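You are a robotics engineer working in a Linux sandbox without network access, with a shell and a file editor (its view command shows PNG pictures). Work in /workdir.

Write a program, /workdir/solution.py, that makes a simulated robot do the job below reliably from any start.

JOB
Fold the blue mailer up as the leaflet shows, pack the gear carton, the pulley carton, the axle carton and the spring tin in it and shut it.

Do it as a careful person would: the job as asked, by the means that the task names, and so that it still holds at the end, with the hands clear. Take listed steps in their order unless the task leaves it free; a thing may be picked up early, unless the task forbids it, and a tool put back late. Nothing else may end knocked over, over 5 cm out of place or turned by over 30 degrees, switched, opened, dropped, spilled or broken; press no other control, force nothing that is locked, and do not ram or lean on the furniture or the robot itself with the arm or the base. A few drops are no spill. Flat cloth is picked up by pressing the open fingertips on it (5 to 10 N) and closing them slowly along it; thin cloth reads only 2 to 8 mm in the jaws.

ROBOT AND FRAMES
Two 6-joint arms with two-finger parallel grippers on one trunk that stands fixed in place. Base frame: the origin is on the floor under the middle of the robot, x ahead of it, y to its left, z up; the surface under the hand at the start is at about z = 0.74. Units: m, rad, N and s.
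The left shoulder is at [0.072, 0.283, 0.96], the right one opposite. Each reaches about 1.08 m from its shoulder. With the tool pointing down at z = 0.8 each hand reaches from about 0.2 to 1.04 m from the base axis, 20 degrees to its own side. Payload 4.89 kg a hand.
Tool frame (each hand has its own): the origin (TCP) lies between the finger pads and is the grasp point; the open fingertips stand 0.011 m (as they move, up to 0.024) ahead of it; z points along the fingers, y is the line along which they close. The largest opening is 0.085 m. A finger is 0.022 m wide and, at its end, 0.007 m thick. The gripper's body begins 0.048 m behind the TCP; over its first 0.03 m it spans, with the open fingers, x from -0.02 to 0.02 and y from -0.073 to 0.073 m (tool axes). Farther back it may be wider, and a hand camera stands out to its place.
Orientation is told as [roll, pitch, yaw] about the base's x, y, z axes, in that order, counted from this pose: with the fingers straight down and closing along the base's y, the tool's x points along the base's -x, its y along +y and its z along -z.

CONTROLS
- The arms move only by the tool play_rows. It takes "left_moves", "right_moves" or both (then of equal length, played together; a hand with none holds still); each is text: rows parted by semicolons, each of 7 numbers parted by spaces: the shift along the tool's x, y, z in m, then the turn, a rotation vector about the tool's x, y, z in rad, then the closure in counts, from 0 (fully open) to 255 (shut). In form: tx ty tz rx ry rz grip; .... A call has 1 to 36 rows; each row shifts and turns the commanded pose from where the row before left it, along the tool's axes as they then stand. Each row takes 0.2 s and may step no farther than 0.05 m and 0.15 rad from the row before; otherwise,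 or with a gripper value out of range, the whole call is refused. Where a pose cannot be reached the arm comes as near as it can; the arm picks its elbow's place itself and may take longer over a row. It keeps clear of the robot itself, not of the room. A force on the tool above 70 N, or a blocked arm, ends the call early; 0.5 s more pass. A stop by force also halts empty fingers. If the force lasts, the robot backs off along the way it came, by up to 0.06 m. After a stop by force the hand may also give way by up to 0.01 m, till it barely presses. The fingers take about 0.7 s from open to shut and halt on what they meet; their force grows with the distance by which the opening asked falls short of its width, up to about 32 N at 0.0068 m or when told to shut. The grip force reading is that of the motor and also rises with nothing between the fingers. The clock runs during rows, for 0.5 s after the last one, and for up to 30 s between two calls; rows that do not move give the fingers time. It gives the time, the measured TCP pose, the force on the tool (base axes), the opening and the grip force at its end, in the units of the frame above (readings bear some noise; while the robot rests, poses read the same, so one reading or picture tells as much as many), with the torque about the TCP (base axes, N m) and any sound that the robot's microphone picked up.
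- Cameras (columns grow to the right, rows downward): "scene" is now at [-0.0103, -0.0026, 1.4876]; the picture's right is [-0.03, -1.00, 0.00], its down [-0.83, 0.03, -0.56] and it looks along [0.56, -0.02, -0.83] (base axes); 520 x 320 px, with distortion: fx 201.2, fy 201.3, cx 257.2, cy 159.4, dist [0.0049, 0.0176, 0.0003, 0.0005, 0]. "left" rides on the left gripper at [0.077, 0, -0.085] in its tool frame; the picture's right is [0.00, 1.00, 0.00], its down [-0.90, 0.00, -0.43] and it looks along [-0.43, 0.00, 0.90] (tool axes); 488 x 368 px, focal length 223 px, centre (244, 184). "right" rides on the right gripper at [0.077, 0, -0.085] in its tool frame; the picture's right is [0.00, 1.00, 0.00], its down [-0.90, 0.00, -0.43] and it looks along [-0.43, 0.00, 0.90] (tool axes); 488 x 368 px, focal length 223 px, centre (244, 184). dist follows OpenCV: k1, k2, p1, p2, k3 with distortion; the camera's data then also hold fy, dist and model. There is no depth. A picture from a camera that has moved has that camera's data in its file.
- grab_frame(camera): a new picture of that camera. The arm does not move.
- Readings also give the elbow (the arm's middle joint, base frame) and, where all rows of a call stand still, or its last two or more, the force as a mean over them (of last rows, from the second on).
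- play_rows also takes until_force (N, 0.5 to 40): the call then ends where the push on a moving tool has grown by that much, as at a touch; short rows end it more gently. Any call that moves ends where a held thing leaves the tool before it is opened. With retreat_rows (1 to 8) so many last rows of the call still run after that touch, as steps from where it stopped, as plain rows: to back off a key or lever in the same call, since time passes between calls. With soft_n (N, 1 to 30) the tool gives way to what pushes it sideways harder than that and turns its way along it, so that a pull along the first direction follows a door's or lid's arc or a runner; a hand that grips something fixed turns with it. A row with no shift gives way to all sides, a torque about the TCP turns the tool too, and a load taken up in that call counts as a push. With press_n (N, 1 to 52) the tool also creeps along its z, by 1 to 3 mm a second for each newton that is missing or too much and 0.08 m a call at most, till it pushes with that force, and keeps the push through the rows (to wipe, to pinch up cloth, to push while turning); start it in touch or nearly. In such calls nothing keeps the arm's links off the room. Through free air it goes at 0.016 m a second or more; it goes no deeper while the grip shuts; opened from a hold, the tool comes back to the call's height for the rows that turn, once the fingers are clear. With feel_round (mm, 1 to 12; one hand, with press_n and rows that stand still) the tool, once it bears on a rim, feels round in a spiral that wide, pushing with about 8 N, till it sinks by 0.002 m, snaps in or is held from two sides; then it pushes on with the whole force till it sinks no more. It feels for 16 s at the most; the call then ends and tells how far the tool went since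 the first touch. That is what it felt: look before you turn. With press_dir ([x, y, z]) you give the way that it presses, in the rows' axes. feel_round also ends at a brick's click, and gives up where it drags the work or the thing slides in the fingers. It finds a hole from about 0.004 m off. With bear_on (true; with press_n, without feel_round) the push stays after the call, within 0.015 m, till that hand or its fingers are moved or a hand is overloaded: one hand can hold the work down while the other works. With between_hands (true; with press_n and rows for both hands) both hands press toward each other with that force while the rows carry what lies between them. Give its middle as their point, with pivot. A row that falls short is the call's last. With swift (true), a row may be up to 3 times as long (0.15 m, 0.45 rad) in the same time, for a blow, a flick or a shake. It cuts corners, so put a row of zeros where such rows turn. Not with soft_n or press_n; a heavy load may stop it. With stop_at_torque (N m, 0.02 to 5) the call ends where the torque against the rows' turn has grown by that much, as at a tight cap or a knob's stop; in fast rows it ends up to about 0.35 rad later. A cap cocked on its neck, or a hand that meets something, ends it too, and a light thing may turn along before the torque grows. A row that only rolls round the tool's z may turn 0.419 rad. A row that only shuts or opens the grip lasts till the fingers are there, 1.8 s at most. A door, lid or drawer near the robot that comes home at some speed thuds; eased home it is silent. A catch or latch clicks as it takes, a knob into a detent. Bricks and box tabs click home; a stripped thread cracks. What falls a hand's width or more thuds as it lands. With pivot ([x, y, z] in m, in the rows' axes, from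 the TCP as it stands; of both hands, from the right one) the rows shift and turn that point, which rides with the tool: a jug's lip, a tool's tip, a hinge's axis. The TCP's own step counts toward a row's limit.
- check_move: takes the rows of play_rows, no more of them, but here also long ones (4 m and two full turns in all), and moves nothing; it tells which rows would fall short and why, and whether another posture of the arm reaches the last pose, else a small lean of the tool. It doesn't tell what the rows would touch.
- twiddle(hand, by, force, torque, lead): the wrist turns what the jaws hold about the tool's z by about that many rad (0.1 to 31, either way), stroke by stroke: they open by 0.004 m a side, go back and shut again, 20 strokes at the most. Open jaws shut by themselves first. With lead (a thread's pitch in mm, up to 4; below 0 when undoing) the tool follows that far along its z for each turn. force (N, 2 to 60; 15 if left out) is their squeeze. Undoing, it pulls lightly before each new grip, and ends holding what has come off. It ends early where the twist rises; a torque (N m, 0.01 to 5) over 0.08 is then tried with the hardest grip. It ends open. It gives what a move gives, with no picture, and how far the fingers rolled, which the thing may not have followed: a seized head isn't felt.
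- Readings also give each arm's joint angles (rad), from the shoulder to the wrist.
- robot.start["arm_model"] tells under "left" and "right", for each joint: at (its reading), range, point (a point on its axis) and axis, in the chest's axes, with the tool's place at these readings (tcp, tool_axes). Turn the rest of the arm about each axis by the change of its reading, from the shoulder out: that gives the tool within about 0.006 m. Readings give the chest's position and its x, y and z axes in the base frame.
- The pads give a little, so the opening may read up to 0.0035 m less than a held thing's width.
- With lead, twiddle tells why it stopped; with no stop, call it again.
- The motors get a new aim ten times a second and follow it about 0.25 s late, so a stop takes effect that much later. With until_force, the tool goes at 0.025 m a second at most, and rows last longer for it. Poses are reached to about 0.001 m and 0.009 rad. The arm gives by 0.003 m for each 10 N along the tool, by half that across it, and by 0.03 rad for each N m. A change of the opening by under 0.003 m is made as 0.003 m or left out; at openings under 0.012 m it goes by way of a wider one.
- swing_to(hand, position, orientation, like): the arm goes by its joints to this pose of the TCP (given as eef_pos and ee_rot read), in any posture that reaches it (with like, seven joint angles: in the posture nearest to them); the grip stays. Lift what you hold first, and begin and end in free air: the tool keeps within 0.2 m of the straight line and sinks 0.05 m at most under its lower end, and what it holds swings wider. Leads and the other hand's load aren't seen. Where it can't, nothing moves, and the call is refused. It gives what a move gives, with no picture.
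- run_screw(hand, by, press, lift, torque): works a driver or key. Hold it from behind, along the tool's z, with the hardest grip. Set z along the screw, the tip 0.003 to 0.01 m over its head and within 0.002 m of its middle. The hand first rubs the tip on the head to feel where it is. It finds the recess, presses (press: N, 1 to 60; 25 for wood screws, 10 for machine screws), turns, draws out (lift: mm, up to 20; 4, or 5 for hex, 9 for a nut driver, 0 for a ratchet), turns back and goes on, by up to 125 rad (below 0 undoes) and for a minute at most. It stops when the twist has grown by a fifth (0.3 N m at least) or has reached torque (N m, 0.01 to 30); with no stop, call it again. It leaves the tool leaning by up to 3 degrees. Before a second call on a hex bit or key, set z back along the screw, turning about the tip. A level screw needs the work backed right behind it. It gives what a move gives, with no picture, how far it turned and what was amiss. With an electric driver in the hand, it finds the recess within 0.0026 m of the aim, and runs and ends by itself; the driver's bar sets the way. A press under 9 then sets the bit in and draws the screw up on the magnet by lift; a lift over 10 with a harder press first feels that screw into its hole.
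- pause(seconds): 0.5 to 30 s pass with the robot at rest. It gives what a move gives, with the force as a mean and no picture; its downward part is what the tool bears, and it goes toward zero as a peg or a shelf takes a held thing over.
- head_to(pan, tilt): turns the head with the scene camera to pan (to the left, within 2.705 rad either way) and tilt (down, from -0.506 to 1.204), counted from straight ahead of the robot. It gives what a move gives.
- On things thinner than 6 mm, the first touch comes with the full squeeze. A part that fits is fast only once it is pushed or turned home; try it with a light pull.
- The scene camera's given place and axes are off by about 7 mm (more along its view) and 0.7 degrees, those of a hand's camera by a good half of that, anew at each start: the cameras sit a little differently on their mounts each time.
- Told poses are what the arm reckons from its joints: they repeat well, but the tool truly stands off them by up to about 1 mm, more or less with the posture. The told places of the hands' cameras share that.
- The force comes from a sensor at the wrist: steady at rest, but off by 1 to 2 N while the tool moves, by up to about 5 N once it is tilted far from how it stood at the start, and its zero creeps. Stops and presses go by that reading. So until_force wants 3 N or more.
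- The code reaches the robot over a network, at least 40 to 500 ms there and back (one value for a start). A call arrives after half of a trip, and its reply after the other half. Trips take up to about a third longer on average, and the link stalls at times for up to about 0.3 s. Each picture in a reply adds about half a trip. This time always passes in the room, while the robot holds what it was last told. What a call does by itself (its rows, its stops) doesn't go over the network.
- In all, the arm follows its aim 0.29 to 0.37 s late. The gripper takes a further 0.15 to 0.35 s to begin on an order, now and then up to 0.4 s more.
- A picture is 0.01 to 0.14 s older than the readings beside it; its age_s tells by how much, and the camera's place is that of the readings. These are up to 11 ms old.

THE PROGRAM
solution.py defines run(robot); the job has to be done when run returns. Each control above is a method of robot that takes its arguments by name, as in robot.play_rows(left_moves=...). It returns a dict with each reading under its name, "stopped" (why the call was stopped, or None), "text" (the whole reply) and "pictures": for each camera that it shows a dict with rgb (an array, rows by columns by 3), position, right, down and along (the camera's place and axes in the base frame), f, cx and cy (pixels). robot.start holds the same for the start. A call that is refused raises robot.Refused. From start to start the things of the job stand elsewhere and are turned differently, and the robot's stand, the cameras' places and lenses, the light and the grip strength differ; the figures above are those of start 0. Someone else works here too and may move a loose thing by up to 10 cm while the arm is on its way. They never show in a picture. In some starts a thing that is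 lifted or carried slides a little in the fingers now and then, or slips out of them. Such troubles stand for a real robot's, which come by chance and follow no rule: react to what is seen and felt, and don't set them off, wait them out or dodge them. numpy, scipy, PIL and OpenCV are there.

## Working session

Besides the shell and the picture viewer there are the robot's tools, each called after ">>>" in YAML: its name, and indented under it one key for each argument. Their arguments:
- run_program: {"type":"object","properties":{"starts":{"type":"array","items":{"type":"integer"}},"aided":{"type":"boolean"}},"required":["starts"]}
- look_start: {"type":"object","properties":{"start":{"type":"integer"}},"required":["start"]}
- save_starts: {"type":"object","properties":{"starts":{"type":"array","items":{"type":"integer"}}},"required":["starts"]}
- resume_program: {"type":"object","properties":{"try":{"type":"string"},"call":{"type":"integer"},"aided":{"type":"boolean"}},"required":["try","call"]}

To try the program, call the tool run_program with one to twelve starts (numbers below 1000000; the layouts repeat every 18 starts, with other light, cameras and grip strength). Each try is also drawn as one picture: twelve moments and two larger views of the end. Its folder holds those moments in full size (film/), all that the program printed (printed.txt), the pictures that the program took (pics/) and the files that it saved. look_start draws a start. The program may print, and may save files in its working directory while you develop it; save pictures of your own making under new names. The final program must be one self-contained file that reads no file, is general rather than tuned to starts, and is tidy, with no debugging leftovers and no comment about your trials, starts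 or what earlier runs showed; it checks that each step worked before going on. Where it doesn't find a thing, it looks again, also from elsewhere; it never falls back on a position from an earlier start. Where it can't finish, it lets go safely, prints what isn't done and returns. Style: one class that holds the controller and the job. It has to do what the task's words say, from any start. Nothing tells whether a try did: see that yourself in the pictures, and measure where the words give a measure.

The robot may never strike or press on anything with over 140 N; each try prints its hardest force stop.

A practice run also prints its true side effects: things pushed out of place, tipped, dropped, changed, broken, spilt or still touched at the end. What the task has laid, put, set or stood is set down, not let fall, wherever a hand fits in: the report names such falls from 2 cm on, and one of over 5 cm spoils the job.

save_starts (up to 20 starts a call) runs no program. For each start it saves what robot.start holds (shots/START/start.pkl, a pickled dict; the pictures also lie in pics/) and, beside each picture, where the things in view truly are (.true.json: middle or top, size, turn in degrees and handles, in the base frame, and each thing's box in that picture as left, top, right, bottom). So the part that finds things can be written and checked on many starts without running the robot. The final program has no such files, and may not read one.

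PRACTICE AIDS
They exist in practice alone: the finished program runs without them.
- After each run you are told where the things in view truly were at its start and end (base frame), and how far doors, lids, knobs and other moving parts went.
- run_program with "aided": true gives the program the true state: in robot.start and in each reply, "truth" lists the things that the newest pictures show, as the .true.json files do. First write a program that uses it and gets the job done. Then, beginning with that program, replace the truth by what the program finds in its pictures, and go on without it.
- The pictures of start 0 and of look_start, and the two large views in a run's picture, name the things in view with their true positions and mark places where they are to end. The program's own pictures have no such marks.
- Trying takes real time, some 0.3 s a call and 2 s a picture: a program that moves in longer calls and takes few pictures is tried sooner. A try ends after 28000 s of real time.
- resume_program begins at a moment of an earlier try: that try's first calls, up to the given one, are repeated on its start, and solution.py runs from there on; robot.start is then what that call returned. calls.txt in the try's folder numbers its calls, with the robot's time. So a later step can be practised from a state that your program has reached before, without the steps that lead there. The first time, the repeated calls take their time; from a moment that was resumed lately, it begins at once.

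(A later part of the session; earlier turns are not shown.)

```bash
cd /workdir; cat src/f_pack.py; cat dev/harness.py
```

```text
    # ---------------------------------------------------------------- the items

    def item_place(self, name):
        """The item's middle in the mailer frame."""
        return self.to_mailer(vec(*self.items[name][:2], self.state["z"]))

    def in_mailer(self, name):
        return name in self.items and (abs(self.item_place(name)[:2]) < (100, 60)).all()

    def see_item(self, name, views, half):
        """Updates the item's place if the views show it near where it was; says whether they do."""
        height = ITEM_HEIGHT + CARD * self.in_mailer(name)
        place = self.spot_item(name, views, self.items[name], half, height) if name in self.items else None
        if place is not None:
            self.items[name] = place
        return place is not None

    def search_item(self, name):
        """Looks all over the table for an item, from above each part of it in turn."""
        for hand in SIDE:
            self.park(hand)
        last = self.items.get(name, self.to_base(vec(-280, 0, 0)))
        for target, swing in ((last, 0), (last, 70), (self.frame[1], 0), (self.to_base(vec(-260, -150, 0)), -40),
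                              (self.to_base(vec(-260, 170, 0)), 40), (self.to_base(vec(260, 0, 0)), 0)):
            target = vec(*target[:2], self.state["z"])
            hand = self.nearer_hand(target)
            self.move(hand, self.overhead(hand, target, 300, swing, 85))
            place = self.spot_item(name, self.look(hand, SCENE), target, 300)
            self.park(hand)
            if place is not None:
                self.items[name] = place
                return
        raise RuntimeError(f"the {name} was not found")

    def grips(self, name, any_way=False):
        """The ways to take an item, the roomiest first, as (clearance of the fingers, hand, azimuth, width)."""
        item, place = ITEMS[name], self.items[name]
        centre = vec(*place[:2], self.state["z"] + 27)
        standing = self.to_base(np.array([point for point in self.to_mailer(self.border_points(self.state)) if point[2] > 30] or [(0, 0, 0)]))
        clearance = np.minimum(self.from_items(set(ITEMS) - {name}), self.distances(self.table["taken"]))
        turns = range(0, 360, 20) if item.rounding else (0, 90, 180, 270) if any_way and item.length < 75 else (item.grip_turn, item.grip_turn + 180)
        ways = []
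        for hand in SIDE:
            for angle in turns:
                width, azimuth = item.length if angle % 180 == 0 else item.width, place[2] + angle + 90
                axes = pointing(azimuth)
                fingers = centre + np.outer((-1, 1), axes[:, 1]) * (width / 2 + 12)
                knuckles = centre + np.outer((-1, 0, 1), axes[:, 1]) * 60
                room = min(self.map_value(clearance, fingers).min() - 11, self.map_value(self.table["from tall"], knuckles).min() - 40,
                           np.linalg.norm((standing[:, None] - knuckles)[..., :2], axis=-1).min() - 22 if standing[:, 2].max() > centre[2] else 99,
                           min(self.leeway(hand, centre + (0, 0, up), axes) for up in (0, 120)) - 10)
                preference = -abs(wrap(azimuth - heading(self.shoulder(hand) - centre))) / 60 - 7 * (hand == RIGHT)
                ways.append((min(room, 14) + preference, room, hand, azimuth, width))
        return [way[1:] for way in sorted(ways, reverse=True)]

    def pick(self, name, any_way=False):
        """Takes an item and lifts it; gives the hand and the width held."""
        if name not in self.items:
            self.search_item(name)
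        hand = self.grips(name, any_way)[0][1]
        if hand == RIGHT or self.item_place(name)[0] > -80:
            self.park(HAND[-SIDE[hand]], self.items[name])

        def over(height):
            _, _, azimuth, width = next(way for way in self.grips(name, any_way) if way[1] == hand)
            tcp = vec(*self.items[name][:2], self.state["z"] + height + self.tip_length(width))
            return Pose(tcp, pointing(azimuth), min(width + 14, 85)), width

        pose = over(150)[0]
        self.move(hand, self.in_reach(hand, pose._replace(tcp=vec(*pose.tcp[:2], max(pose.tcp[2], self.goal[hand].tcp[2])))), pose)
        for height in (150, 90, 90, 90):
            before = self.items[name]
            if not self.see_item(name, self.look(hand, SCENE) if height > 100 else self.look(hand), 130):
                self.search_item(name)
                raise RuntimeError(f"the {name} was not where it had been")
            moved = np.linalg.norm(self.items[name][:2] - before[:2])
            if height < 100 and moved < 8:
                break
            self.move(hand, over(90)[0])
        pose, width = over(28)
        self.move(hand, pose)
        self.touch_down(hand, 25.5, 6)
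        if self.goal[hand].tcp[2] > pose.tcp[2] - 19:
            raise RuntimeError(f"a finger came down on something beside the {name}")
        self.set_jaws(hand, width - 12, 6)
        if abs(self.opening(hand) - width + 2) > 5:
            raise RuntimeError(f"the jaws did not close on the {name}")
        return hand, width

    def carry(self, hand, name, width, stops, nudge=0.0):
        """Takes the held item through stops (point of the mailer frame, azimuth) and sets it down; failing that, takes it back."""
        trail = [self.goal[hand]._replace(tcp=self.goal[hand].tcp + (0, 0, 20))]
        try:
            self.move(hand, trail[0], step=10)
            for point, azimuth in stops:
                self.move(hand, self.pose(point, pointing(azimuth), width)._replace(width=0), step=30 if point[2] > 40 else 14)
                if self.opening(hand) < 12:
                    raise RuntimeError(f"the {name} slipped out of the jaws")
                trail.append(self.goal[hand])
            if self.touch_down(hand, 30) > 19:
                raise RuntimeError(f"the {name} came down on something")
            self.shift(hand, (0, nudge, 0.3), step=5)
        except RuntimeError:
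            if self.opening(hand) > 12:
                self.move(hand, *reversed(trail), step=20)
                self.touch_down(hand)
                self.release(hand, name, width)
            raise
        self.release(hand, name, width)

    def release(self, hand, name, width):
        self.items[name] = vec(*self.goal[hand].tcp[:2], heading(self.goal[hand].axes[:, 1]) + 90 * (width < ITEMS[name].length))
        self.set_jaws(hand, width + 7, 5)
        self.shift(hand, (0, 0, 90))

    def set_aside(self, name, from_work):
        """Puts an item on a free spot of the table nearby; `from_work` maps the distance from what must stay free."""
        hand, width = self.pick(name, any_way=True)
        grid, axes, flat = self.table["grid"], self.goal[hand].axes, self.state["back"] < 30
        ways, from_taken = np.linspace(self.to_base(self.item_place(name)), grid, 7)[1:], self.distances(self.table["taken"])
        from_lid = (abs(self.to_mailer(ways)[..., :2] - (0, 95)) - (150, 45)).max(-1).min(0)
        room = np.min([from_work, self.from_items(set(ITEMS) - {name}) - 8, from_taken - 8, self.table["from edge"] + 12,
                       self.map_value(self.table["from tall"], ways).min(0) - 45, from_lid + 999 * flat]
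                      + [45 + self.leeway(hand, grid + (0, 0, up), axes) for up in (25, 175)], axis=0)
        score = np.minimum(room, 64) - np.linalg.norm(grid[..., :2] - self.items[name][:2], axis=-1) / 25
        way, azimuth = ways.reshape(6, -1, 3)[:, score.argmax()], heading(axes[:, 0]) - self.state["yaw"]
        spot, height = self.to_mailer(way[-1]), (0, 0, 45 if flat and self.map_value(from_taken, way).min() > 65 else 105)
        self.carry(hand, name, width, [(point, azimuth) for point in (self.item_place(name) + height, spot + height, spot + (0, 0, 20))])
        self.see_item(name, self.look(hand), 30)
        self.park(hand)

    def look_inside(self):
        """Measures the mailer and what lies in it from above; gives the items that it shows."""
        self.move(LEFT, self.pose((0, -15, 135), pointing(-90), 70))
        views = [view for view in self.locate() if view["camera"] == LEFT]
        return [name for name in ITEMS if self.in_mailer(name) and self.see_item(name, views, 35)]

    def push_item(self, name):
        """Pushes an item along the mailer's floor toward its slot, with the shut fingertips."""
        axes, slot, place = pointing(-90), vec(*ITEMS[name].slot, 0), self.item_place(name)
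        direction = np.sign(slot - place) * (abs(slot - place) == abs(slot - place).max())
        behind = place - np.arange(70)[:, None] * direction
        reach = (self.outside_item(name, self.items[name], self.to_base(behind))[0] < 0).sum() + abs(direction) @ (5.5, 11, 0)
        start, end = (np.clip(point, (-50, -36, 0), (52, 32, 0)) + (0, 0, 8)
                      for point in (place - (reach + 9) * direction, place + ((slot - place) @ direction - reach) * direction))
        self.move(LEFT, self.pose((*start[:2], 90), axes), rows=5)
        self.move(LEFT, self.pose((*start[:2], 32), axes), step=20)
        if self.touch_down(LEFT, 24) < 12:
            self.move(LEFT, self.pose(end, axes), step=6)
            self.shift(LEFT, -6 * direction)
            self.items[name][:2] += (self.frame[0] @ direction)[:2] * ((slot - place) @ direction)
        self.rise(LEFT, 90)

    def lay_in(self, name):
        item = ITEMS[name]
        if name in self.items and self.grips(name)[0][0] < 2:
            self.set_aside(name, self.needed_room(vec(self.state["x"], self.state["y"], self.state["yaw"])[None], []) - 50)
        hand, width = self.pick(name)
        start, (x, y) = self.item_place(name), item.drop
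        points = [(190 * np.sign(start[0]), -15, 105)] * bool(start[1] > -70) + [(x, min(y, -15), 105), (x, y, 95), (x, y, 26)]
        self.carry(hand, name, width, [(start + (0, 0, 105), heading(self.goal[hand].axes[:, 0]) - self.state["yaw"]),
                                       *[(point, SIDE[hand] * item.grip_turn - 90) for point in points]], item.nudge)
        if hand == RIGHT:
            self.perch(RIGHT)
            self.perch(LEFT)

    def pack(self, name):
        """Lays an item in the mailer and pushes it to its slot."""
        if self.stage != "packing":
            self.take_hold("packing")
        if not self.in_mailer(name):
            self.lay_in(name)
        for pushes_left in (3, 2, 1, 0):
            if name not in self.look_inside():
                self.perch(LEFT)
                self.search_item(name)
                raise RuntimeError(f"the {name} is not where it was laid")
            if not pushes_left or abs(self.item_place(name)[:2] - ITEMS[name].slot).max() < 7:
                break
            self.push_item(name)
        self.perch(LEFT)

    def check_contents(self):
        """Packs anew whatever the mailer does not show in its slot."""
        seen = self.look_inside()
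        self.perch(LEFT)
        for name, item in ITEMS.items():
            if name not in seen or abs(self.item_place(name)[:2] - item.slot).max() > 10:
                self.pack(name)


# ======================================================================== dev harness
import pickle, time, os, sys, glob, traceback, builtins, resource
cv2.setNumThreads(1)
TRUE={'front':'front wall','back':'back wall','lid':'lid','tuck':'tuck flap'}
for h_ in SIDE: TRUE.update({f'{h_} front ear':f'{h_} front ear',f'{h_} back ear':f'{h_} back ear',f'{h_} outer wall':f'{h_} outer wall',f'{h_} rim':f'{h_} wall top',f'{h_} inner wall':f'{h_} inner wall',f'{h_} wing':f'{h_} lid wing'})
SHORT={k:(''.join(w[0] for w in k.split()) if ' ' in k else k) for k in TRUE}
LOG=open('log.txt','w')
def log(*a): builtins.print(*a,file=LOG,flush=True)
def print(*a): log('PRINT',*a)
def fm(v,k=0): return ' '.join('%.*f'%(k,x) for x in v)
class Dev(MailerJob):
    OVERRIDE=True; RESUME=None; STOP=None
    def __init__(s,robot):
        s.n=0; s.fits=[]; s.truth={}; s.fresh={}; s.pics=0; s.recs=[]; s.what=''; s.t0=time.time()
        super().__init__(robot); s.take(robot.start); s.first=robot.start
    def take(s,r):
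        for x in r.get('truth') or []: s.truth[x['name']]=x; s.fresh[x['name']]=s.n
    def note(s,r):
        s.n+=1; s.take(r)
        for l in r['text'].split('\n'):
            if l.startswith('heard') or 'reach' in l or 'would' in l: log('   !',l[:170])
        return super().note(r)
    def play(s,paths,**o):
        st=super().play(paths,**o); hand=list(paths)[0]; p,_=s.measured(hand); ot=HAND[-SIDE[hand]]
        fr=[f.name for f in traceback.extract_stack()[:-1] if f.name not in('move','play','shift','<lambda>','once')][-1]
        log('#%d'%s.n,fr,hand[0].upper(),fm(s.tip(hand),1),'e',fm((p-s.goal[hand].tcp)@s.frame[0],1),'F',fm(s.force(hand)),'w%.0f'%s.opening(hand),'o',fm(s.force(ot)),'' if 'as much as was asked' in st else st[:110])
        if fr=='fold_wing' and s.truth and abs(s.tip(hand)[0])<140 and s.goal[hand].width>25:
            s.look(SCENE,hand); t=s.true_state(); log('WING',' '.join('%.0f'%t.get(k,-99) for k in(hand+' wing','lid','back')))
        return st
    def true_state(s,age=3):
        t={}
        for k,v in TRUE.items():
            x=s.truth.get('blue mailer '+v)
            if x and s.n-s.fresh['blue mailer '+v]<=age: t[k]=x['now']
        m=s.truth.get('blue mailer')
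        if m and s.n-s.fresh['blue mailer']<=age: t.update(x=1000*m['centre'][0],y=1000*m['centre'][1],yaw=s.state['yaw']+wrap(m['yaw']-s.state['yaw']))
        return t
    def look(s,*cams):
        out=[]
        for c in cams:
            v=super().look(c)[0]; v['n']=s.n; v['reply']={k:x for k,x in s.reply.items() if k not in('pictures','truth','text')}; out.append(v)
        return out
    def slim(s,v): return {**{k:x for k,x in v.items() if k not in('rgb','warmth','clear','blue')},'png':cv2.imencode('.png',np.uint8(v['rgb']))[1],'clear':cv2.imencode('.png',np.uint8(v['clear']*255))[1]}
    def fit(s,*a):
        f=super().fit(*a); s.fits.append(f); return f
    def track(s,views):
        before=dict(s.state); a=(dict(s.expected),); s.fits=[]; t0=time.process_time(); ok=super().track(views); t=s.true_state(); s.share=max(f.share for f in s.fits)
        pickle.dump({'views':[s.slim(v) for v in views],'before':before,'args':a,'after':dict(s.state),'true':t,'what':s.what},open('trk%04d.pkl'%s.n,'wb'))
        err={k:s.state[k]-t[k] for k in t}
        bad={k:e for k,e in err.items() if abs(e)>(3 if k in('x','y') else 2 if k=='yaw' else 12 if 'rim' in k or 'inner' in k else 5)}
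        log('TRK #%d'%s.n,'%.1fs'%(time.process_time()-t0),'sh%.2f'%getattr(s,'share',0),'@',fm([s.state[k] for k in('x','y','yaw')]),'err',fm([err.get(k,99) for k in('x','y','yaw')],1),
            ' '.join('%s=%.0f'%(SHORT[k],t.get(k,s.state[k]))+('(%+.0f)'%err[k] if abs(err.get(k,0))>1.5 else '' if k in t else '?') for k in CREASES if abs(t.get(k,0))>2.5 or abs(s.state[k])>2.5),'BAD '+','.join(SHORT.get(k,k) for k in bad) if bad else '','' if ok else 'LOST')
        if s.OVERRIDE: s.state.update({k:t[k] for k in bad})
        return ok
    def item_err(s,name,place):
        x=s.truth.get(name)
        if not x or s.n-s.fresh[name]>3: return None
        return vec(place[0]-1000*x['centre'][0],place[1]-1000*x['centre'][1],0 if 'tin' in name else wrap(2*(place[2]-x['yaw']))/2)
    def spot_item(s,name,views,centre,half,height=ITEM_HEIGHT):
        p=super().spot_item(name,views,centre,half,height); e=None if p is None else s.item_err(name,p); x=s.truth.get(name)
        if half<500: pickle.dump({'views':[s.slim(v) for v in views],'state':dict(s.state),'args':(name,centre,half,height),'true':x,'items':dict(s.items)},open('itm%04d_%s.pkl'%(s.n,name[0]),'wb'))
        log('ITEM #%d'%s.n,name,'NONE' if p is None else fm(s.to_mailer(vec(*p[:2],0))[:2])+' %.0f'%(p[2]-s.state['yaw']),'' if e is None else 'err '+fm(e,1)+(' BAD' if abs(e).max()>5 else ''),'' if not x else 'tilt%d z%.0f'%(x['tilt'],1000*x['centre'][2]))
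        return p
    def release(s,hand,name,width):
        if s.truth:
            s.look(hand); x=s.truth.get(name)
            if x: log('HELD',name,fm((1000*vec(*x['centre'])-s.measured(hand)[0])@s.frame[0],1),'tilt',x['tilt'])
        super().release(hand,name,width)
    def calibrate(s,views,h):
        super().calibrate(views,h); t=s.true_state(99); m=s.truth.get('blue mailer')
        log('CAL',fm([s.state[k] for k in('x','y','yaw','z')],1),'true',fm([t.get(k,0) for k in('x','y','yaw')]),m and m['foot_top_z'])
        if h<1: pickle.dump([s.slim(v) for v in views],open('survey.pkl','wb'))
    def plan_slide(s,stage,r):
        t0=time.process_time(); w=super().plan_slide(stage,r); log('PLAN',stage,len(w)-1,fm(w[0]),'->',fm(w[-1]),'%.1fs'%(time.process_time()-t0)); return w
    def steps(s):
        def wrapd(i,what,m):
            def f(*a):
                if s.what==what: log('=== again'); return m(*a)
                s.what=what; log('=== %d %s  call %d sim %.0f real %.0f cpu %.0f mem %d'%(i,what,s.n,s.reply['time'],time.time()-s.t0,time.process_time(),resource.getrusage(0).ru_maxrss//1024))
                pickle.dump({k:getattr(s,k) for k in('state','table','items','table_colour','holds','n','stage','expected')}|{'goal':{h:tuple(g) for h,g in s.goal.items()},'i':i,'time':s.reply['time'],'start':{k:s.robot.start[k] for k in('chest position','arm_model')} if not s.RESUME else s.old},open('ck%02d.pkl'%i,'wb'))
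                if s.STOP is not None and i>=s.STOP: raise KeyboardInterrupt
                return m(*a)
            return f
        L=[(w,wrapd(i,w,m),*a) for i,(w,m,*a) in enumerate(super().steps())]
        if s.RESUME:
            c=pickle.load(open(s.RESUME,'rb')); s.old=c['start']; s.robot.start.update(c['start'])
            for k in('state','table','items','table_colour','holds','n','stage','expected'): setattr(s,k,c[k])
            s.goal={h:Pose(*g) for h,g in c['goal'].items()}; L=L[c['i']:]
        return L
def run(robot):
    J=Dev(robot)
    try: J.run()
    except KeyboardInterrupt: pass
    except Exception: log('CRASH',traceback.format_exc()); return
    J.look(SCENE,LEFT,RIGHT); log('END sim %.0f'%J.reply['time'],{SHORT.get(k,k):round(v) for k,v in J.true_state().items()},{k[0]:fm(J.to_mailer(1000*vec(*J.truth[k]['centre']))) for k in ITEMS if k in J.truth})
```

```bash
cd /workdir; cp -r src tmp/src_041; for s in 55 65 68; do echo "######## $s"; grep -vE "^(ITEM|HELD|CAL)" runs/041_start$s/log.txt | awk '/^PRINT Mishap/{c++} c<2' | tail -22 | cut -c1-230; done
```

```text
######## 55
#181 park R 134.3 88.7 299.5 e 1.1 -0.1 -0.5 F -0 0 0 w0 o 0 0 0 
#182 drag_flat L -189.1 0.4 27.0 e 0.8 0.4 -1.0 F -1 -1 1 w0 o -0 0 1 
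#183 drag_flat R -0.1 205.0 28.5 e 0.0 0.0 0.5 F -0 -0 1 w0 o -0 -1 1 
#184 drag_flat L -271.3 -24.6 165.6 e -0.4 0.3 -0.4 F -0 0 0 w0 o -0 0 0 
TRK #187 0.8s sh0.63 @ 364 -321 -107 err -0.2 0.2 0.3   
PLAN walls 4 364 -321 -107 -> 354 -281 -107 4.2s
#188 park L -504.0 -74.7 300.3 e 0.4 0.4 0.3 F -1 1 -0 w0 o -0 -0 0 
#189 park R 193.0 101.4 300.3 e -0.2 -0.2 0.3 F -1 0 0 w0 o -0 0 0 
#190 drag_flat L -189.5 -0.2 27.8 e 0.6 -0.1 -0.2 F -0 -1 1 w0 o -0 -0 0 
#191 drag_flat R 0.2 204.4 28.3 e 0.2 -0.4 0.3 F -1 0 1 w0 o -0 -1 0 
#192 drag_flat L -229.6 -27.3 166.2 e 0.2 -0.0 0.2 F -0 0 1 w0 o -0 -1 0 
TRK #195 0.8s sh0.63 @ 358 -286 -106 err 0.0 0.6 0.0   
PLAN walls 0 358 -286 -106 -> 358 -286 -106 0.0s
#196 perch L -169.5 -70.5 200.8 e 0.5 -0.5 0.7 F -0 -1 1 w85 o -0 -0 0 
   ! right hand out of reach, approached as far as the arm can: row 7 (row 7: the arm would meet the robot's body; short by 0.027 m and 0.052 rad)
#197 perch R 101.8 7.6 198.1 e -13.8 23.3 -1.8 F 0 1 -0 w85 o -1 -1 2 out of reach
PRINT Mishap in lifting the back wall: the right hand did not get through: out of reach.
#198 set_jaws L -169.6 -70.0 200.4 e -0.1 0.2 0.0 F -1 -1 1 w85 o -0 1 -0 
#199 set_jaws R 101.8 7.6 198.1 e 0.0 0.0 0.0 F -0 1 -0 w85 o -1 -1 1 
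#200 perch L -169.6 -70.0 200.4 e 0.3 -0.0 0.3 F -1 -1 1 w85 o -0 1 -0 
   ! right hand out of reach, approached as far as the arm can: row 1 (row 1: the arm would meet the robot's body; short by 0.027 m and 0.052 rad)
#201 perch R 101.8 7.6 198.1 e -13.8 23.3 -1.8 F -0 1 -0 w85 o -1 -1 1 out of reach
######## 65
TRK #87 0.2s sh0.64 @ 546 5 -110 err -0.4 0.0 0.0   
#88 hold_panel L -178.3 0.1 25.8 e -0.3 -0.0 0.7 F 1 -1 0 w70 o 0 -1 0 
#89 touch_down L -178.3 0.2 9.0 e -0.3 0.1 13.9 F 1 -0 1 w70 o 0 -1 -0 
#90 bear_down L -178.3 1.3 7.8 e 0.1 1.3 -1.9 F 8 -5 43 w73 o 0 -1 0 
TRK #93 0.1s sh0.62 @ 545 4 -110 err -0.9 -0.5 -0.0   
#94 lift_back R -79.6 120.6 149.0 e -0.7 0.6 -1.0 F -0 0 -0 w0 o 9 -5 45 
#95 land R -123.7 240.7 25.0 e -0.8 0.9 0.0 F -0 -1 0 w0 o 8 -5 45 
#96 touch_down R -123.7 240.7 -0.5 e -0.8 0.9 6.5 F -0 -0 2 w0 o 8 -5 45 
#97 feel_edge R -122.2 236.0 -0.5 e -0.9 1.0 0.5 F -2 2 2 w0 o 8 -5 44 
#98 feel_edge R -122.1 235.8 -0.5 e -1.3 2.0 0.5 F -3 4 1 w0 o 8 -4 45 
#99 feel_edge R -121.9 235.7 -0.5 e -1.4 2.6 0.5 F -3 4 1 w0 o 8 -5 45 
#100 feel_edge R -121.4 235.1 -0.6 e -1.1 2.6 0.4 F -4 6 1 w0 o 8 -5 45 
#101 lift_back R -120.1 209.9 80.7 e 0.0 2.8 0.4 F 0 6 1 w0 o 8 -5 45 
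#102 lift_back R -121.3 237.4 0.2 e -0.4 0.3 0.2 F 0 -1 1 w0 o 8 -4 45 
#103 feel_edge R -120.6 235.9 -0.4 e -0.6 1.1 0.1 F -2 2 1 w0 o 8 -4 44 
#104 feel_edge R -120.4 235.5 -0.7 e -0.6 1.3 -0.2 F -2 4 1 w0 o 8 -4 45 
   ! right hand out of reach, approached as far as the arm can: row 9 (row 9: joint 3 at its end (1 is at the shoulder); short by 0.008 m and 0.035 rad)
#105 lift_back R -118.9 204.0 86.9 e 0.2 68.0 -57.2 F -3 6 0 w0 o 8 -5 45 out of reach
PRINT Mishap in lifting the back wall: the right hand did not get through: out of reach.
#106 set_jaws R -119.0 205.2 85.7 e -0.1 1.1 -1.1 F -1 3 -0 w13 o 7 -4 44 
   ! right hand out of reach, approached as far as the arm can: row 1 (row 1: joint 3 at its end (1 is at the shoulder); short by 0.031 m and 0.0 rad)
#107 retreat R -118.3 204.1 90.5 e 12.6 -7.8 -64.8 F -1 3 -1 w13 o 7 -5 45 out of reach
######## 68
#78 touch_down R -84.9 -134.6 -0.3 e 0.1 1.0 6.7 F -1 -0 1 w0 o 12 -7 45 
#79 feel_edge R -85.3 -130.7 -0.2 e -0.2 0.0 0.6 F -0 -2 2 w0 o 12 -7 44 
#80 feel_edge R -85.4 -130.0 -0.3 e -0.4 -1.1 0.5 F -1 -6 3 w0 o 11 -7 44 
#81 feel_edge R -85.0 -128.7 -0.4 e 0.1 -2.2 0.4 F -1 -9 2 w0 o 10 -5 44 
#82 feel_edge R -84.7 -127.4 -0.5 e 0.4 -2.5 0.3 F -1 -11 4 w0 o 9 -4 44 
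#83 feel_edge R -84.6 -126.9 -0.5 e 0.4 -3.1 0.3 F 2 -13 4 w0 o 8 -4 44 
#84 feel_edge R -84.4 -126.6 -0.6 e 0.6 -3.5 0.2 F 2 -14 4 w0 o 8 -3 43 
#85 raise_front R -83.9 -112.5 31.3 e 1.0 -2.3 -0.9 F 4 -11 1 w0 o 4 -1 43 
#86 raise_front R -84.8 -135.3 0.5 e 0.2 0.3 -0.7 F -0 0 -0 w0 o 5 -1 43 
#87 raise_front R -85.0 -107.3 38.9 e 0.0 -0.8 -0.3 F -1 -7 1 w0 o 5 -1 43 
#88 raise_front R -70.7 -21.1 27.4 e -0.4 -3.2 9.9 F 1 -15 31 w0 o 4 -0 42 
#90 raise_front R -84.5 -105.0 130.0 e 0.6 0.5 -0.0 F -0 0 -0 w0 o 3 -1 43 
   ! right hand out of reach, approached as far as the arm can: row 7 (row 7: the arm would meet the robot's body; short by 0.013 m and 0.035 rad)
#91 perch R 111.1 -2.4 196.8 e -10.3 -5.3 -3.2 F 0 1 1 w85 o 5 -3 44 out of reach
PRINT Mishap in raising the front wall: the right hand did not get through: out of reach.
#92 set_jaws R 111.1 -2.4 196.8 e -0.1 -0.0 0.0 F 0 1 1 w85 o 5 -2 44 
#93 rise L -176.2 0.1 50.8 e -1.2 -2.9 -94.7 F -1 -1 0 w70 o 0 1 1 stopped in row 2 (left hand): the held thing left the tool; the commanded pose is now the measured one
#94 rise L -175.4 2.7 145.5 e -0.4 -0.4 0.0 F 0 -1 0 w70 o 0 1 1 
#95 perch L -169.8 -70.0 200.1 e 0.2 -0.0 0.0 F 0 -0 -1 w85 o 0 0 1 
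#96 perch L -170.0 -70.0 200.4 e -0.0 -0.0 0.3 F 0 -0 0 w85 o 0 0 1 
   ! right hand out of reach, approached as far as the arm can: row 1 (row 1: the arm would meet the robot's body; short by 0.012 m and 0.035 rad)
#97 perch R 111.0 -2.8 196.3 e -10.5 -5.8 -3.7 F 0 0 1 w85 o -0 -0 0 out of reach
```

```bash
cd /workdir; for s in 59; do echo "######## $s"; grep -vE "^(ITEM|HELD|CAL)" runs/041_start$s/log.txt | awk '/^PRINT Mishap/{c++} c<2' | tail -32 | cut -c1-230; done; for s in 58 62; do echo "######## $s"; grep -B8 -m1 "70 N" runs/041_start$s/log.txt | cut -c1-250; done
```

```text
######## 59
#134 carry L -328.7 36.8 21.6 e -0.1 -0.2 -0.9 F -0 0 -1 w52 o 1 0 0 
#135 carry L -329.3 36.6 44.1 e -0.7 -0.4 -0.9 F 0 -0 -2 w52 o 0 -0 0 
#136 carry L -354.5 373.6 50.7 e 18.4 -27.9 5.7 F -1 1 -1 w52 o 0 -0 0 stopped in row 13 (left hand): the arm was blocked (forearm on something outside); the commanded pose is now t
#137 carry L -328.0 37.1 23.3 e 0.6 0.1 0.8 F -0 0 -1 w52 o 0 -0 0 
#138 touch_down L -328.3 37.1 1.8 e 0.3 0.1 4.3 F 0 0 0 w52 o 0 -0 0 
#140 set_jaws L -328.2 37.0 3.0 e 0.4 0.0 0.0 F 0 0 0 w59 o 0 -0 0 
#141 release L -328.6 37.2 92.5 e 0.0 0.2 -0.5 F -0 -0 -0 w59 o 0 0 0 
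PRINT Mishap in lifting the back wall: the left hand did not get through: stopped in row 13 (left hand): the arm was blocked (forearm on something outside); the commanded pose is now the measured one.
#142 set_jaws L -328.4 37.3 96.0 e 0.2 0.1 0.1 F -0 -0 -0 w71 o 0 -0 0 
#143 retreat L -328.5 37.1 166.5 e 0.0 -0.2 0.6 F 0 0 -0 w71 o 0 -0 0 
#144 rise L -328.3 37.1 199.6 e 0.1 0.0 -0.4 F 0 0 -1 w71 o 0 -0 0 
#145 set_jaws R 159.8 -506.4 299.6 e 0.1 0.1 -0.1 F 0 -1 1 w13 o -0 0 -1 
#146 perch L -170.2 -70.1 199.8 e -0.2 -0.1 -0.2 F -1 1 -1 w85 o 0 -0 0 
#147 perch R 169.7 -70.2 199.6 e -0.4 -0.2 -0.5 F 1 -0 1 w85 o -1 1 -0 
TRK #150 0.1s sh0.67 @ 712 -102 -53 err -0.6 1.3 0.0   
#151 park L -547.0 49.2 301.4 e 0.9 -1.4 1.4 F 0 -0 0 w0 o 0 0 1 
#152 park R 160.9 -505.5 301.3 e -0.0 0.5 1.3 F 1 -0 0 w0 o 0 0 0 
=== again
TRK #158 0.1s sh0.69 @ 712 -102 -53 err -0.8 1.3 0.1   
PLAN walls 16 712 -102 -53 -> 562 -22 -118 4.2s
#159 pick L -329.7 36.9 153.6 e 0.1 0.6 0.3 F -0 0 0 w66 o 1 -0 0 
#162 pick L -329.5 37.1 93.5 e 0.3 0.7 0.2 F -0 0 0 w66 o 1 -1 1 
#164 pick L -329.1 37.9 31.4 e 0.1 0.8 0.1 F -0 0 0 w66 o 1 -1 1 
#165 touch_down L -328.8 37.9 5.9 e 0.4 0.8 0.1 F -0 0 0 w66 o 1 -1 1 
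#166 set_jaws L -328.8 37.9 2.8 e 0.4 0.8 0.3 F -0 0 1 w52 o 1 -1 1 
#167 carry L -328.7 37.8 23.0 e 0.5 0.7 0.5 F -0 0 -1 w52 o 0 -0 1 
#168 carry L -329.0 37.5 45.1 e 0.2 0.4 0.1 F -0 -0 -1 w52 o 1 -0 1 
#169 carry L -355.7 372.2 52.7 e 17.6 -29.4 7.7 F -1 -0 -1 w52 o 0 -0 0 stopped in row 13 (left hand): the arm was blocked (forearm on something outside); the commanded pose is now t
#170 carry L -329.8 37.2 23.2 e -0.6 0.0 0.7 F -0 -0 -0 w52 o 1 -0 0 
#171 touch_down L -329.7 37.1 2.9 e -0.5 -0.0 5.4 F -1 0 0 w52 o 1 -0 0 
#173 set_jaws L -329.7 37.1 4.1 e -0.5 -0.0 0.0 F -1 0 0 w59 o 1 -0 0 
#174 release L -330.2 36.9 93.6 e -1.0 -0.3 -0.5 F -0 0 -0 w59 o 0 -1 0 
######## 58
HELD spring tin -1.2 0.3 -14.5 tilt 0
#47 set_jaws L -319.2 -0.4 4.0 e 0.3 -0.2 -0.3 F 1 -0 0 w59 o 0 0 0 
#48 release L -319.4 -0.2 94.0 e 0.1 0.1 -0.3 F 1 -1 -1 w59 o -0 0 0 
ITEM #49 spring tin -319 -1 47 err 0.3 -1.9 0.0 tilt0 z749
#50 park L -394.9 252.7 299.9 e -0.3 -0.4 -0.1 F 1 -1 -0 w0 o -0 -0 -0 
PLAN walls 7 383 -186 -63 -> 383 -116 -88 3.6s
#51 drag_flat L -189.8 -0.3 28.9 e 0.2 -0.2 0.9 F -0 -1 0 w0 o 0 0 0 
#52 drag_flat R 191.6 -1.7 26.6 e 1.5 -1.5 -1.4 F 0 0 0 w0 o 0 -1 -0 
#53 drag_flat L -234.7 114.7 2.6 e -0.2 -8.0 -163.4 F -2 -2 4 w0 o -1 -0 0 stopped in row 25 (left hand): the force on the tool passed its limit at 70 N (the readings are from after the
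######## 62
HELD spring tin -0.7 0.7 -15.2 tilt 0
#65 set_jaws L -287.4 -168.9 4.4 e -0.1 -0.1 -0.3 F 0 -0 -0 w58 o -0 -0 -0 
#66 release L -287.6 -169.4 94.7 e -0.3 -0.6 0.0 F 0 -0 -1 w58 o -0 -0 0 
ITEM #67 spring tin -286 -168 97 err -0.9 -1.5 0.0 tilt0 z749
#68 park L -445.3 -146.5 300.5 e -0.1 0.5 0.5 F 1 0 -1 w0 o -0 -0 -0 
PLAN walls 8 390 -138 -113 -> 360 -58 -108 3.5s
#69 drag_flat L -190.8 0.5 28.0 e -0.7 0.5 -0.0 F -1 0 -1 w0 o -1 -1 0 
#70 drag_flat R 1.6 205.9 26.7 e 1.5 0.8 -1.3 F -0 -0 1 w0 o 0 0 -0 
#71 drag_flat L -250.2 -68.2 2.4 e 4.1 17.8 -163.6 F -0 -0 -0 w0 o 1 0 3 stopped in row 26 (right hand): the force on the tool passed its limit at 70 N (the readings are from after th
```

```bash
cd /workdir; for s in 57 70; do echo "######## $s"; grep -vE "^(ITEM|HELD|CAL)" runs/041_start$s/log.txt | awk '/^=== 10/{p=1} /^PRINT Mishap in rolling the right/{c++} p&&c<1' | cut -c1-200; done; echo "#### 71 good";  grep -vE "^(ITEM|HELD|CAL)" runs/041_start71/log.txt | awk '/^=== 10/{p=1} /^=== 11/{p=0} p' | grep -E "roll_side|TRK|feel|touch" | cut -c1-200
```

```text
######## 57
=== 10 rolling the right wall  call 280 sim 619 real 1095 cpu 55 mem 212
#281 set_jaws R 44.9 -62.4 29.1 e -1.0 -1.4 -7.0 F -0 1 -0 w30 o 1 0 -1 
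#282 rise R 45.9 -63.3 150.0 e 1.0 -0.9 -0.0 F -0 1 -1 w30 o 1 0 -2 
#283 perch R 169.8 -69.5 199.1 e -0.1 0.5 -1.0 F -1 0 -1 w85 o 1 0 -2 
TRK #286 0.1s sh0.61 @ 569 -158 -57 err 0.7 0.2 -0.0 front=90? back=87? lid=-3? lfe=93? lbe=90(-2) low=90 lr=94(-2) liw=86 rfe=89 rbe=87(+2)  
PLAN right side 0 569 -158 -57 -> 569 -158 -57 0.0s
#287 perch L -169.7 -70.3 200.1 e 0.3 -0.3 0.2 F 1 -0 -2 w85 o -0 0 -1 
#288 perch R 170.4 -70.4 200.3 e 0.3 -0.3 0.2 F -0 0 -1 w85 o 1 -0 -2 
TRK #291 0.2s sh0.61 @ 569 -158 -57 err 1.0 0.0 -0.1 front=89? back=87? lid=-3? lfe=93? lbe=88? low=90 lr=94(-2) liw=86 rfe=89 rbe=87(+2)  
#292 pinch_wall L -74.6 -61.1 129.6 e 0.5 0.6 -0.4 F 1 -0 -1 w36 o -0 0 -1 
#293 pinch_wall L -45.0 -60.2 38.0 e -0.1 1.4 -0.1 F 1 -0 -1 w36 o -0 0 -1 
#294 pinch_wall L -44.6 -60.3 37.6 e 0.5 1.5 -0.3 F 1 -1 -1 w3 o -0 0 -1 
#295 bear_down L -44.2 -60.3 36.6 e 0.7 1.5 -1.4 F -6 -2 29 w3 o -0 0 -1 
TRK #298 0.2s sh0.60 @ 569 -157 -57 err -0.6 0.4 0.1 front=90 back=88 lid=-5 lfe=93? lbe=88? low=90 lr=94(-2) liw=86 rfe=89 rbe=87(+2)  
#299 roll_side R 260.3 0.3 129.6 e -0.2 0.2 -0.4 F -0 -0 -0 w0 o -7 -2 30 
#300 land R 250.3 1.2 24.7 e -0.1 1.1 -0.3 F 0 0 -0 w0 o -4 -2 30 
#301 touch_down R 250.1 1.0 -0.6 e -0.3 1.0 6.4 F -1 -1 2 w0 o -3 -2 29 
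#302 feel_edge R 246.8 1.1 -0.5 e 1.2 1.0 0.6 F 4 0 0 w0 o -3 -2 28 
#303 feel_edge R 246.5 1.1 -0.5 e 1.6 1.0 0.6 F 6 0 0 w0 o -3 -2 29 
#304 roll_side R 220.8 0.9 56.6 e 0.7 0.8 0.4 F 4 1 1 w0 o -3 -2 28 
#306 roll_side R 252.5 0.7 3.7 e 0.1 0.6 -0.3 F -0 0 -0 w0 o -2 -2 30 
#307 roll_side R 69.2 1.3 82.7 e 0.1 1.2 0.5 F 1 0 1 w0 o -3 -2 29 
#308 roll_side R 87.8 1.1 83.7 e -1.1 1.0 -0.4 F -1 1 1 w70 o -2 -0 28 
#309 roll_side R 81.3 1.4 69.1 e -1.1 1.3 -0.3 F 1 0 1 w65 o -1 -1 28 
#310 roll_side R 83.9 1.4 61.4 e 1.8 1.4 6.4 F 5 -4 15 w63 o 1 -1 28 
#311 roll_side R 91.4 2.0 57.5 e 8.0 1.8 16.1 F 21 -7 34 w58 o -2 -0 30 
######## 70
=== 10 rolling the right wall  call 228 sim 444 real 854 cpu 22 mem 196
#229 set_jaws R 43.8 -62.8 30.0 e -0.5 -0.8 -6.5 F -1 -1 1 w30 o -1 -1 2 
#230 rise R 43.8 -63.1 150.1 e -0.1 -0.3 0.2 F -1 -1 -0 w30 o -1 -1 1 
#231 perch R 170.0 -69.6 200.0 e -0.0 0.5 0.1 F -1 -1 0 w85 o -1 -1 1 
TRK #234 0.1s sh0.59 @ 572 -150 -58 err 1.0 1.2 0.1 front=90? back=87? lfe=90 lbe=90 low=90 lr=93 liw=86 rfe=88(+4) rbe=90(+2)  
PLAN right side 0 572 -150 -58 -> 572 -150 -58 0.0s
#235 perch L -170.2 -69.3 200.0 e -0.0 0.7 -0.0 F -1 -1 1 w85 o -1 -1 1 
#236 perch R 169.8 -69.8 199.8 e -0.2 0.2 -0.1 F -1 -1 0 w85 o -0 -1 1 
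TRK #239 0.1s sh0.59 @ 572 -150 -58 err 1.1 0.9 0.1 front=90? back=87? lfe=91? lbe=90? low=90 lr=93 liw=86 rfe=88(+4) rbe=90(+2)  
#240 pinch_wall L -74.3 -62.8 129.9 e 0.7 -0.9 -0.1 F -1 -1 0 w35 o -1 -1 1 
#241 pinch_wall L -44.1 -62.8 38.2 e 0.9 -1.0 0.2 F -1 -1 1 w35 o -1 -1 1 
#242 pinch_wall L -44.0 -62.9 38.1 e 1.0 -1.0 0.1 F -1 -1 1 w3 o -1 -1 0 
#243 bear_down L -43.1 -62.6 35.5 e 1.5 -0.8 -2.7 F -3 -3 26 w3 o -1 -1 0 
TRK #246 0.1s sh0.61 @ 572 -150 -58 err 0.6 0.9 0.3 front=90 back=88 lfe=91? lbe=90? low=90 lr=93 liw=87 rfe=88(+4) rbe=90(+2)  
#247 roll_side R 260.9 -0.3 131.2 e 0.3 -0.5 1.2 F -0 -0 0 w0 o -3 -3 26 
#248 land R 251.1 -0.5 25.8 e 0.6 -0.6 0.8 F -0 -1 -0 w0 o -0 -1 26 
#249 touch_down R 251.1 0.1 -0.1 e 0.6 0.0 6.9 F -0 -0 -0 w0 o -1 -0 25 
#250 feel_edge R 246.6 -0.2 -0.1 e 1.0 -0.3 0.5 F 1 -1 1 w0 o -1 -0 25 
#251 feel_edge R 245.7 0.1 -0.5 e 1.9 0.1 0.1 F 4 -1 1 w0 o -1 -0 25 
#252 feel_edge R 245.7 0.2 -0.5 e 2.6 0.1 0.1 F 4 -1 1 w0 o -1 -0 26 
#253 feel_edge R 245.5 0.2 -0.5 e 3.0 0.1 0.1 F 5 -1 1 w0 o -1 -1 25 
#254 roll_side R 221.3 -0.5 57.1 e 2.2 -0.6 0.4 F 4 0 1 w0 o -1 -0 25 
#256 roll_side R 252.7 -0.3 3.3 e 0.1 -0.4 -0.7 F -1 -1 -0 w0 o -2 -1 25 
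#257 roll_side R 70.0 0.3 81.9 e 0.8 0.2 -0.4 F 0 -0 1 w0 o -1 -1 24 
#258 roll_side R 88.6 0.4 82.8 e -0.4 0.3 -1.0 F -1 -0 1 w70 o -1 -1 24 
#259 roll_side R 82.4 0.7 68.0 e -0.0 0.7 -1.3 F 0 -1 1 w65 o -1 -0 24 
#260 roll_side R 81.5 0.7 53.9 e -0.2 0.7 -1.0 F 0 -0 1 w62 o -1 -0 24 
#261 roll_side R 82.9 0.3 40.5 e 0.2 0.3 -0.2 F 0 -0 2 w54 o -1 -0 24 
#262 roll_side R 85.3 0.3 30.1 e -0.4 0.2 -0.8 F 0 -1 2 w49 o -1 -1 24 
#263 roll_side R 91.9 0.5 26.1 e 2.0 0.4 3.3 F -2 -1 -0 w41 o -2 -1 24 stopped in row 6 (right hand): the held thing left the tool; the commanded pose is now the measured one
#264 roll_side R 90.5 0.1 24.0 e 0.8 0.2 1.2 F -1 -0 1 w41 o -1 -0 23 
#265 roll_side R 93.2 0.2 20.3 e 0.5 0.4 1.4 F -1 -1 1 w36 o -1 -1 24 stopped in row 6 (right hand): the held thing left the tool; the commanded pose is now the measured one
#266 roll_side R 92.6 0.2 19.5 e -0.2 0.3 0.6 F -0 -0 2 w36 o -1 -0 23 
#267 roll_side R 95.5 0.2 17.4 e -0.1 0.1 1.5 F 0 -1 2 w29 o -1 -0 23 
#268 roll_side R 97.8 0.0 16.7 e -0.9 -0.0 1.0 F -3 -0 2 w25 o -1 -0 23 
#269 roll_side R 99.2 0.1 16.8 e -1.8 0.0 1.0 F -4 1 2 w23 o 0 -1 22 
#270 roll_side R 100.3 -0.2 16.9 e -3.2 -0.2 1.2 F -9 2 5 w21 o 0 -0 23 
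#271 roll_side R 101.4 0.1 16.9 e -2.7 -0.0 1.5 F -7 0 4 w19 o 1 -0 21 
#272 roll_side R 103.9 0.1 14.7 e -0.5 0.1 0.6 F -1 -0 -0 w31 o 0 -0 22 
#273 roll_side R 103.9 -0.4 110.2 e -0.6 -0.4 0.2 F -0 -1 -1 w31 o 1 -0 21 
#274 roll_side R 100.7 -0.3 76.5 e -0.3 -0.3 0.5 F -0 -0 -1 w0 o 0 -0 22 
#275 touch_down R 100.6 0.0 66.7 e -0.3 0.0 15.7 F 0 -0 -0 w0 o 1 -0 22 
#276 roll_side R 100.2 0.1 65.7 e -0.8 0.1 9.5 F -1 -5 22 w0 o 1 0 21 
#277 rise R 100.7 0.6 110.1 e 0.5 0.5 -9.9 F -0 -0 -1 w0 o -1 -3 22 
#278 rise R 99.9 -0.1 119.8 e -0.8 -0.7 -0.2 F -0 -0 -1 w0 o -0 -3 22 
#279 perch R 171.2 -69.6 199.9 e 1.2 0.4 0.2 F -1 -1 -0 w84 o -0 -2 23 
TRK #282 0.8s sh0.63 @ 572 -150 -58 err 0.5 1.5 0.4 front=90 back=88 lfe=91? lbe=90? low=90 lr=93 liw=87 rfe=88(+4) rbe=91? row=51? rr=46? riw=50(-7)  
#### 71 good
TRK #234 0.1s sh0.53 @ 581 -158 -59 err 0.7 1.0 0.1 front=90? back=86? lfe=90 lbe=91? low=90 lr=93 liw=86 rfe=87(+4) rbe=88(+2)  
TRK #239 0.1s sh0.53 @ 581 -158 -59 err 0.9 0.9 0.1 front=90? back=86? lfe=91? lbe=91? low=90(+2) lr=93 liw=86 rfe=87(+4) rbe=88(+2)  
TRK #246 0.1s sh0.59 @ 582 -157 -59 err 0.1 1.7 0.2 front=90 back=88 lfe=91? lbe=91? low=90 lr=93 liw=86 rfe=87(+3) rbe=88(+2)  
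#247 roll_side R 261.2 -0.0 130.2 e 0.6 0.0 0.2 F 0 0 -0 w0 o -5 -1 30 
#249 touch_down R 251.0 -0.7 -0.2 e 0.4 -0.7 6.8 F 1 1 2 w0 o -3 -2 29 
#250 feel_edge R 246.7 -1.1 -0.3 e 1.0 -1.1 0.4 F 1 0 0 w0 o -3 -1 29 
#251 feel_edge R 245.2 -0.8 -0.3 e 1.3 -0.7 0.4 F 4 0 0 w0 o -3 -2 29 
#252 feel_edge R 245.0 -0.7 -0.3 e 2.1 -0.7 0.4 F 5 1 -0 w0 o -3 -2 29 
#253 feel_edge R 245.0 -0.7 -0.3 e 2.8 -0.7 0.4 F 5 1 0 w0 o -3 -2 29 
#254 feel_edge R 244.7 -0.7 -0.3 e 3.2 -0.7 0.4 F 7 -0 -0 w0 o -3 -2 29 
#255 roll_side R 219.7 -0.7 56.0 e 1.3 -0.6 -0.6 F 4 0 0 w0 o -4 -1 29 
#257 roll_side R 253.3 -0.7 3.5 e 0.7 -0.7 -0.5 F 0 -0 -0 w0 o -4 -2 30 
#258 roll_side R 70.2 -0.7 81.9 e 0.9 -0.6 -0.3 F 1 1 1 w0 o -2 -1 29 
#259 roll_side R 88.3 -0.9 83.1 e -0.7 -0.8 -1.0 F -1 1 1 w71 o -3 -1 29 
#260 roll_side R 82.0 -0.5 68.0 e -0.5 -0.5 -1.2 F 1 -0 0 w64 o -3 -1 29 
#261 roll_side R 81.3 -0.7 54.0 e -0.4 -0.6 -0.7 F -0 -1 0 w62 o -3 -2 29 
#262 roll_side R 82.9 -0.6 41.0 e 0.0 -0.6 0.1 F 2 1 3 w55 o -2 -2 29 
#263 roll_side R 85.7 -0.5 31.3 e -0.2 -0.5 0.3 F 2 1 4 w49 o -3 -1 28 
#264 roll_side R 90.5 -0.7 22.2 e 0.6 -0.7 -0.5 F 2 1 3 w40 o -2 -1 28 
#265 roll_side R 92.5 -0.9 18.6 e -0.3 -0.8 -0.2 F 1 1 0 w36 o -1 -1 29 stopped in row 6 (right hand): the held thing left the tool; the commanded pose is now the measured one
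#266 roll_side R 92.9 -0.8 18.4 e 0.1 -0.6 -0.4 F -0 -1 1 w35 o -1 -0 29 
#267 roll_side R 95.9 0.2 16.6 e 0.2 0.1 0.6 F 0 -0 2 w29 o -0 -0 29 
#268 roll_side R 97.9 0.2 16.6 e -0.8 0.2 0.8 F -0 2 3 w26 o -1 -0 28 
#269 roll_side R 99.3 0.3 16.8 e -1.7 0.2 1.0 F -2 0 3 w23 o -3 -2 29 
#270 roll_side R 101.7 0.2 17.0 e -1.8 0.1 1.5 F -2 0 5 w18 o -2 -2 29 
#271 roll_side R 105.8 0.3 17.7 e 1.2 0.2 2.3 F 5 -0 5 w9 o -3 -2 28 
#272 roll_side R 104.1 0.2 13.4 e -0.4 0.3 -0.7 F 0 0 -0 w30 o -2 -2 29 
#273 roll_side R 103.9 -0.1 110.0 e -0.6 -0.0 -0.1 F 1 1 -1 w30 o -1 -1 29 
#274 roll_side R 100.6 -0.5 75.8 e -0.5 -0.4 -0.2 F -0 -0 -0 w0 o -1 -1 29 
#275 touch_down R 100.3 -0.3 67.0 e -0.8 -0.3 16.0 F 1 0 0 w0 o -0 -0 29 
#276 roll_side R 100.1 -0.0 63.7 e -1.0 -0.1 7.2 F -2 -1 17 w0 o 0 0 29 
TRK #282 0.8s sh0.51 @ 585 -159 -59 err 2.1 -0.5 0.5 front=90 back=89(-2) lfe=91? lbe=91? low=90 lr=93 liw=86 rfe=90 rbe=89? row=93? rr=92? riw=86  
```

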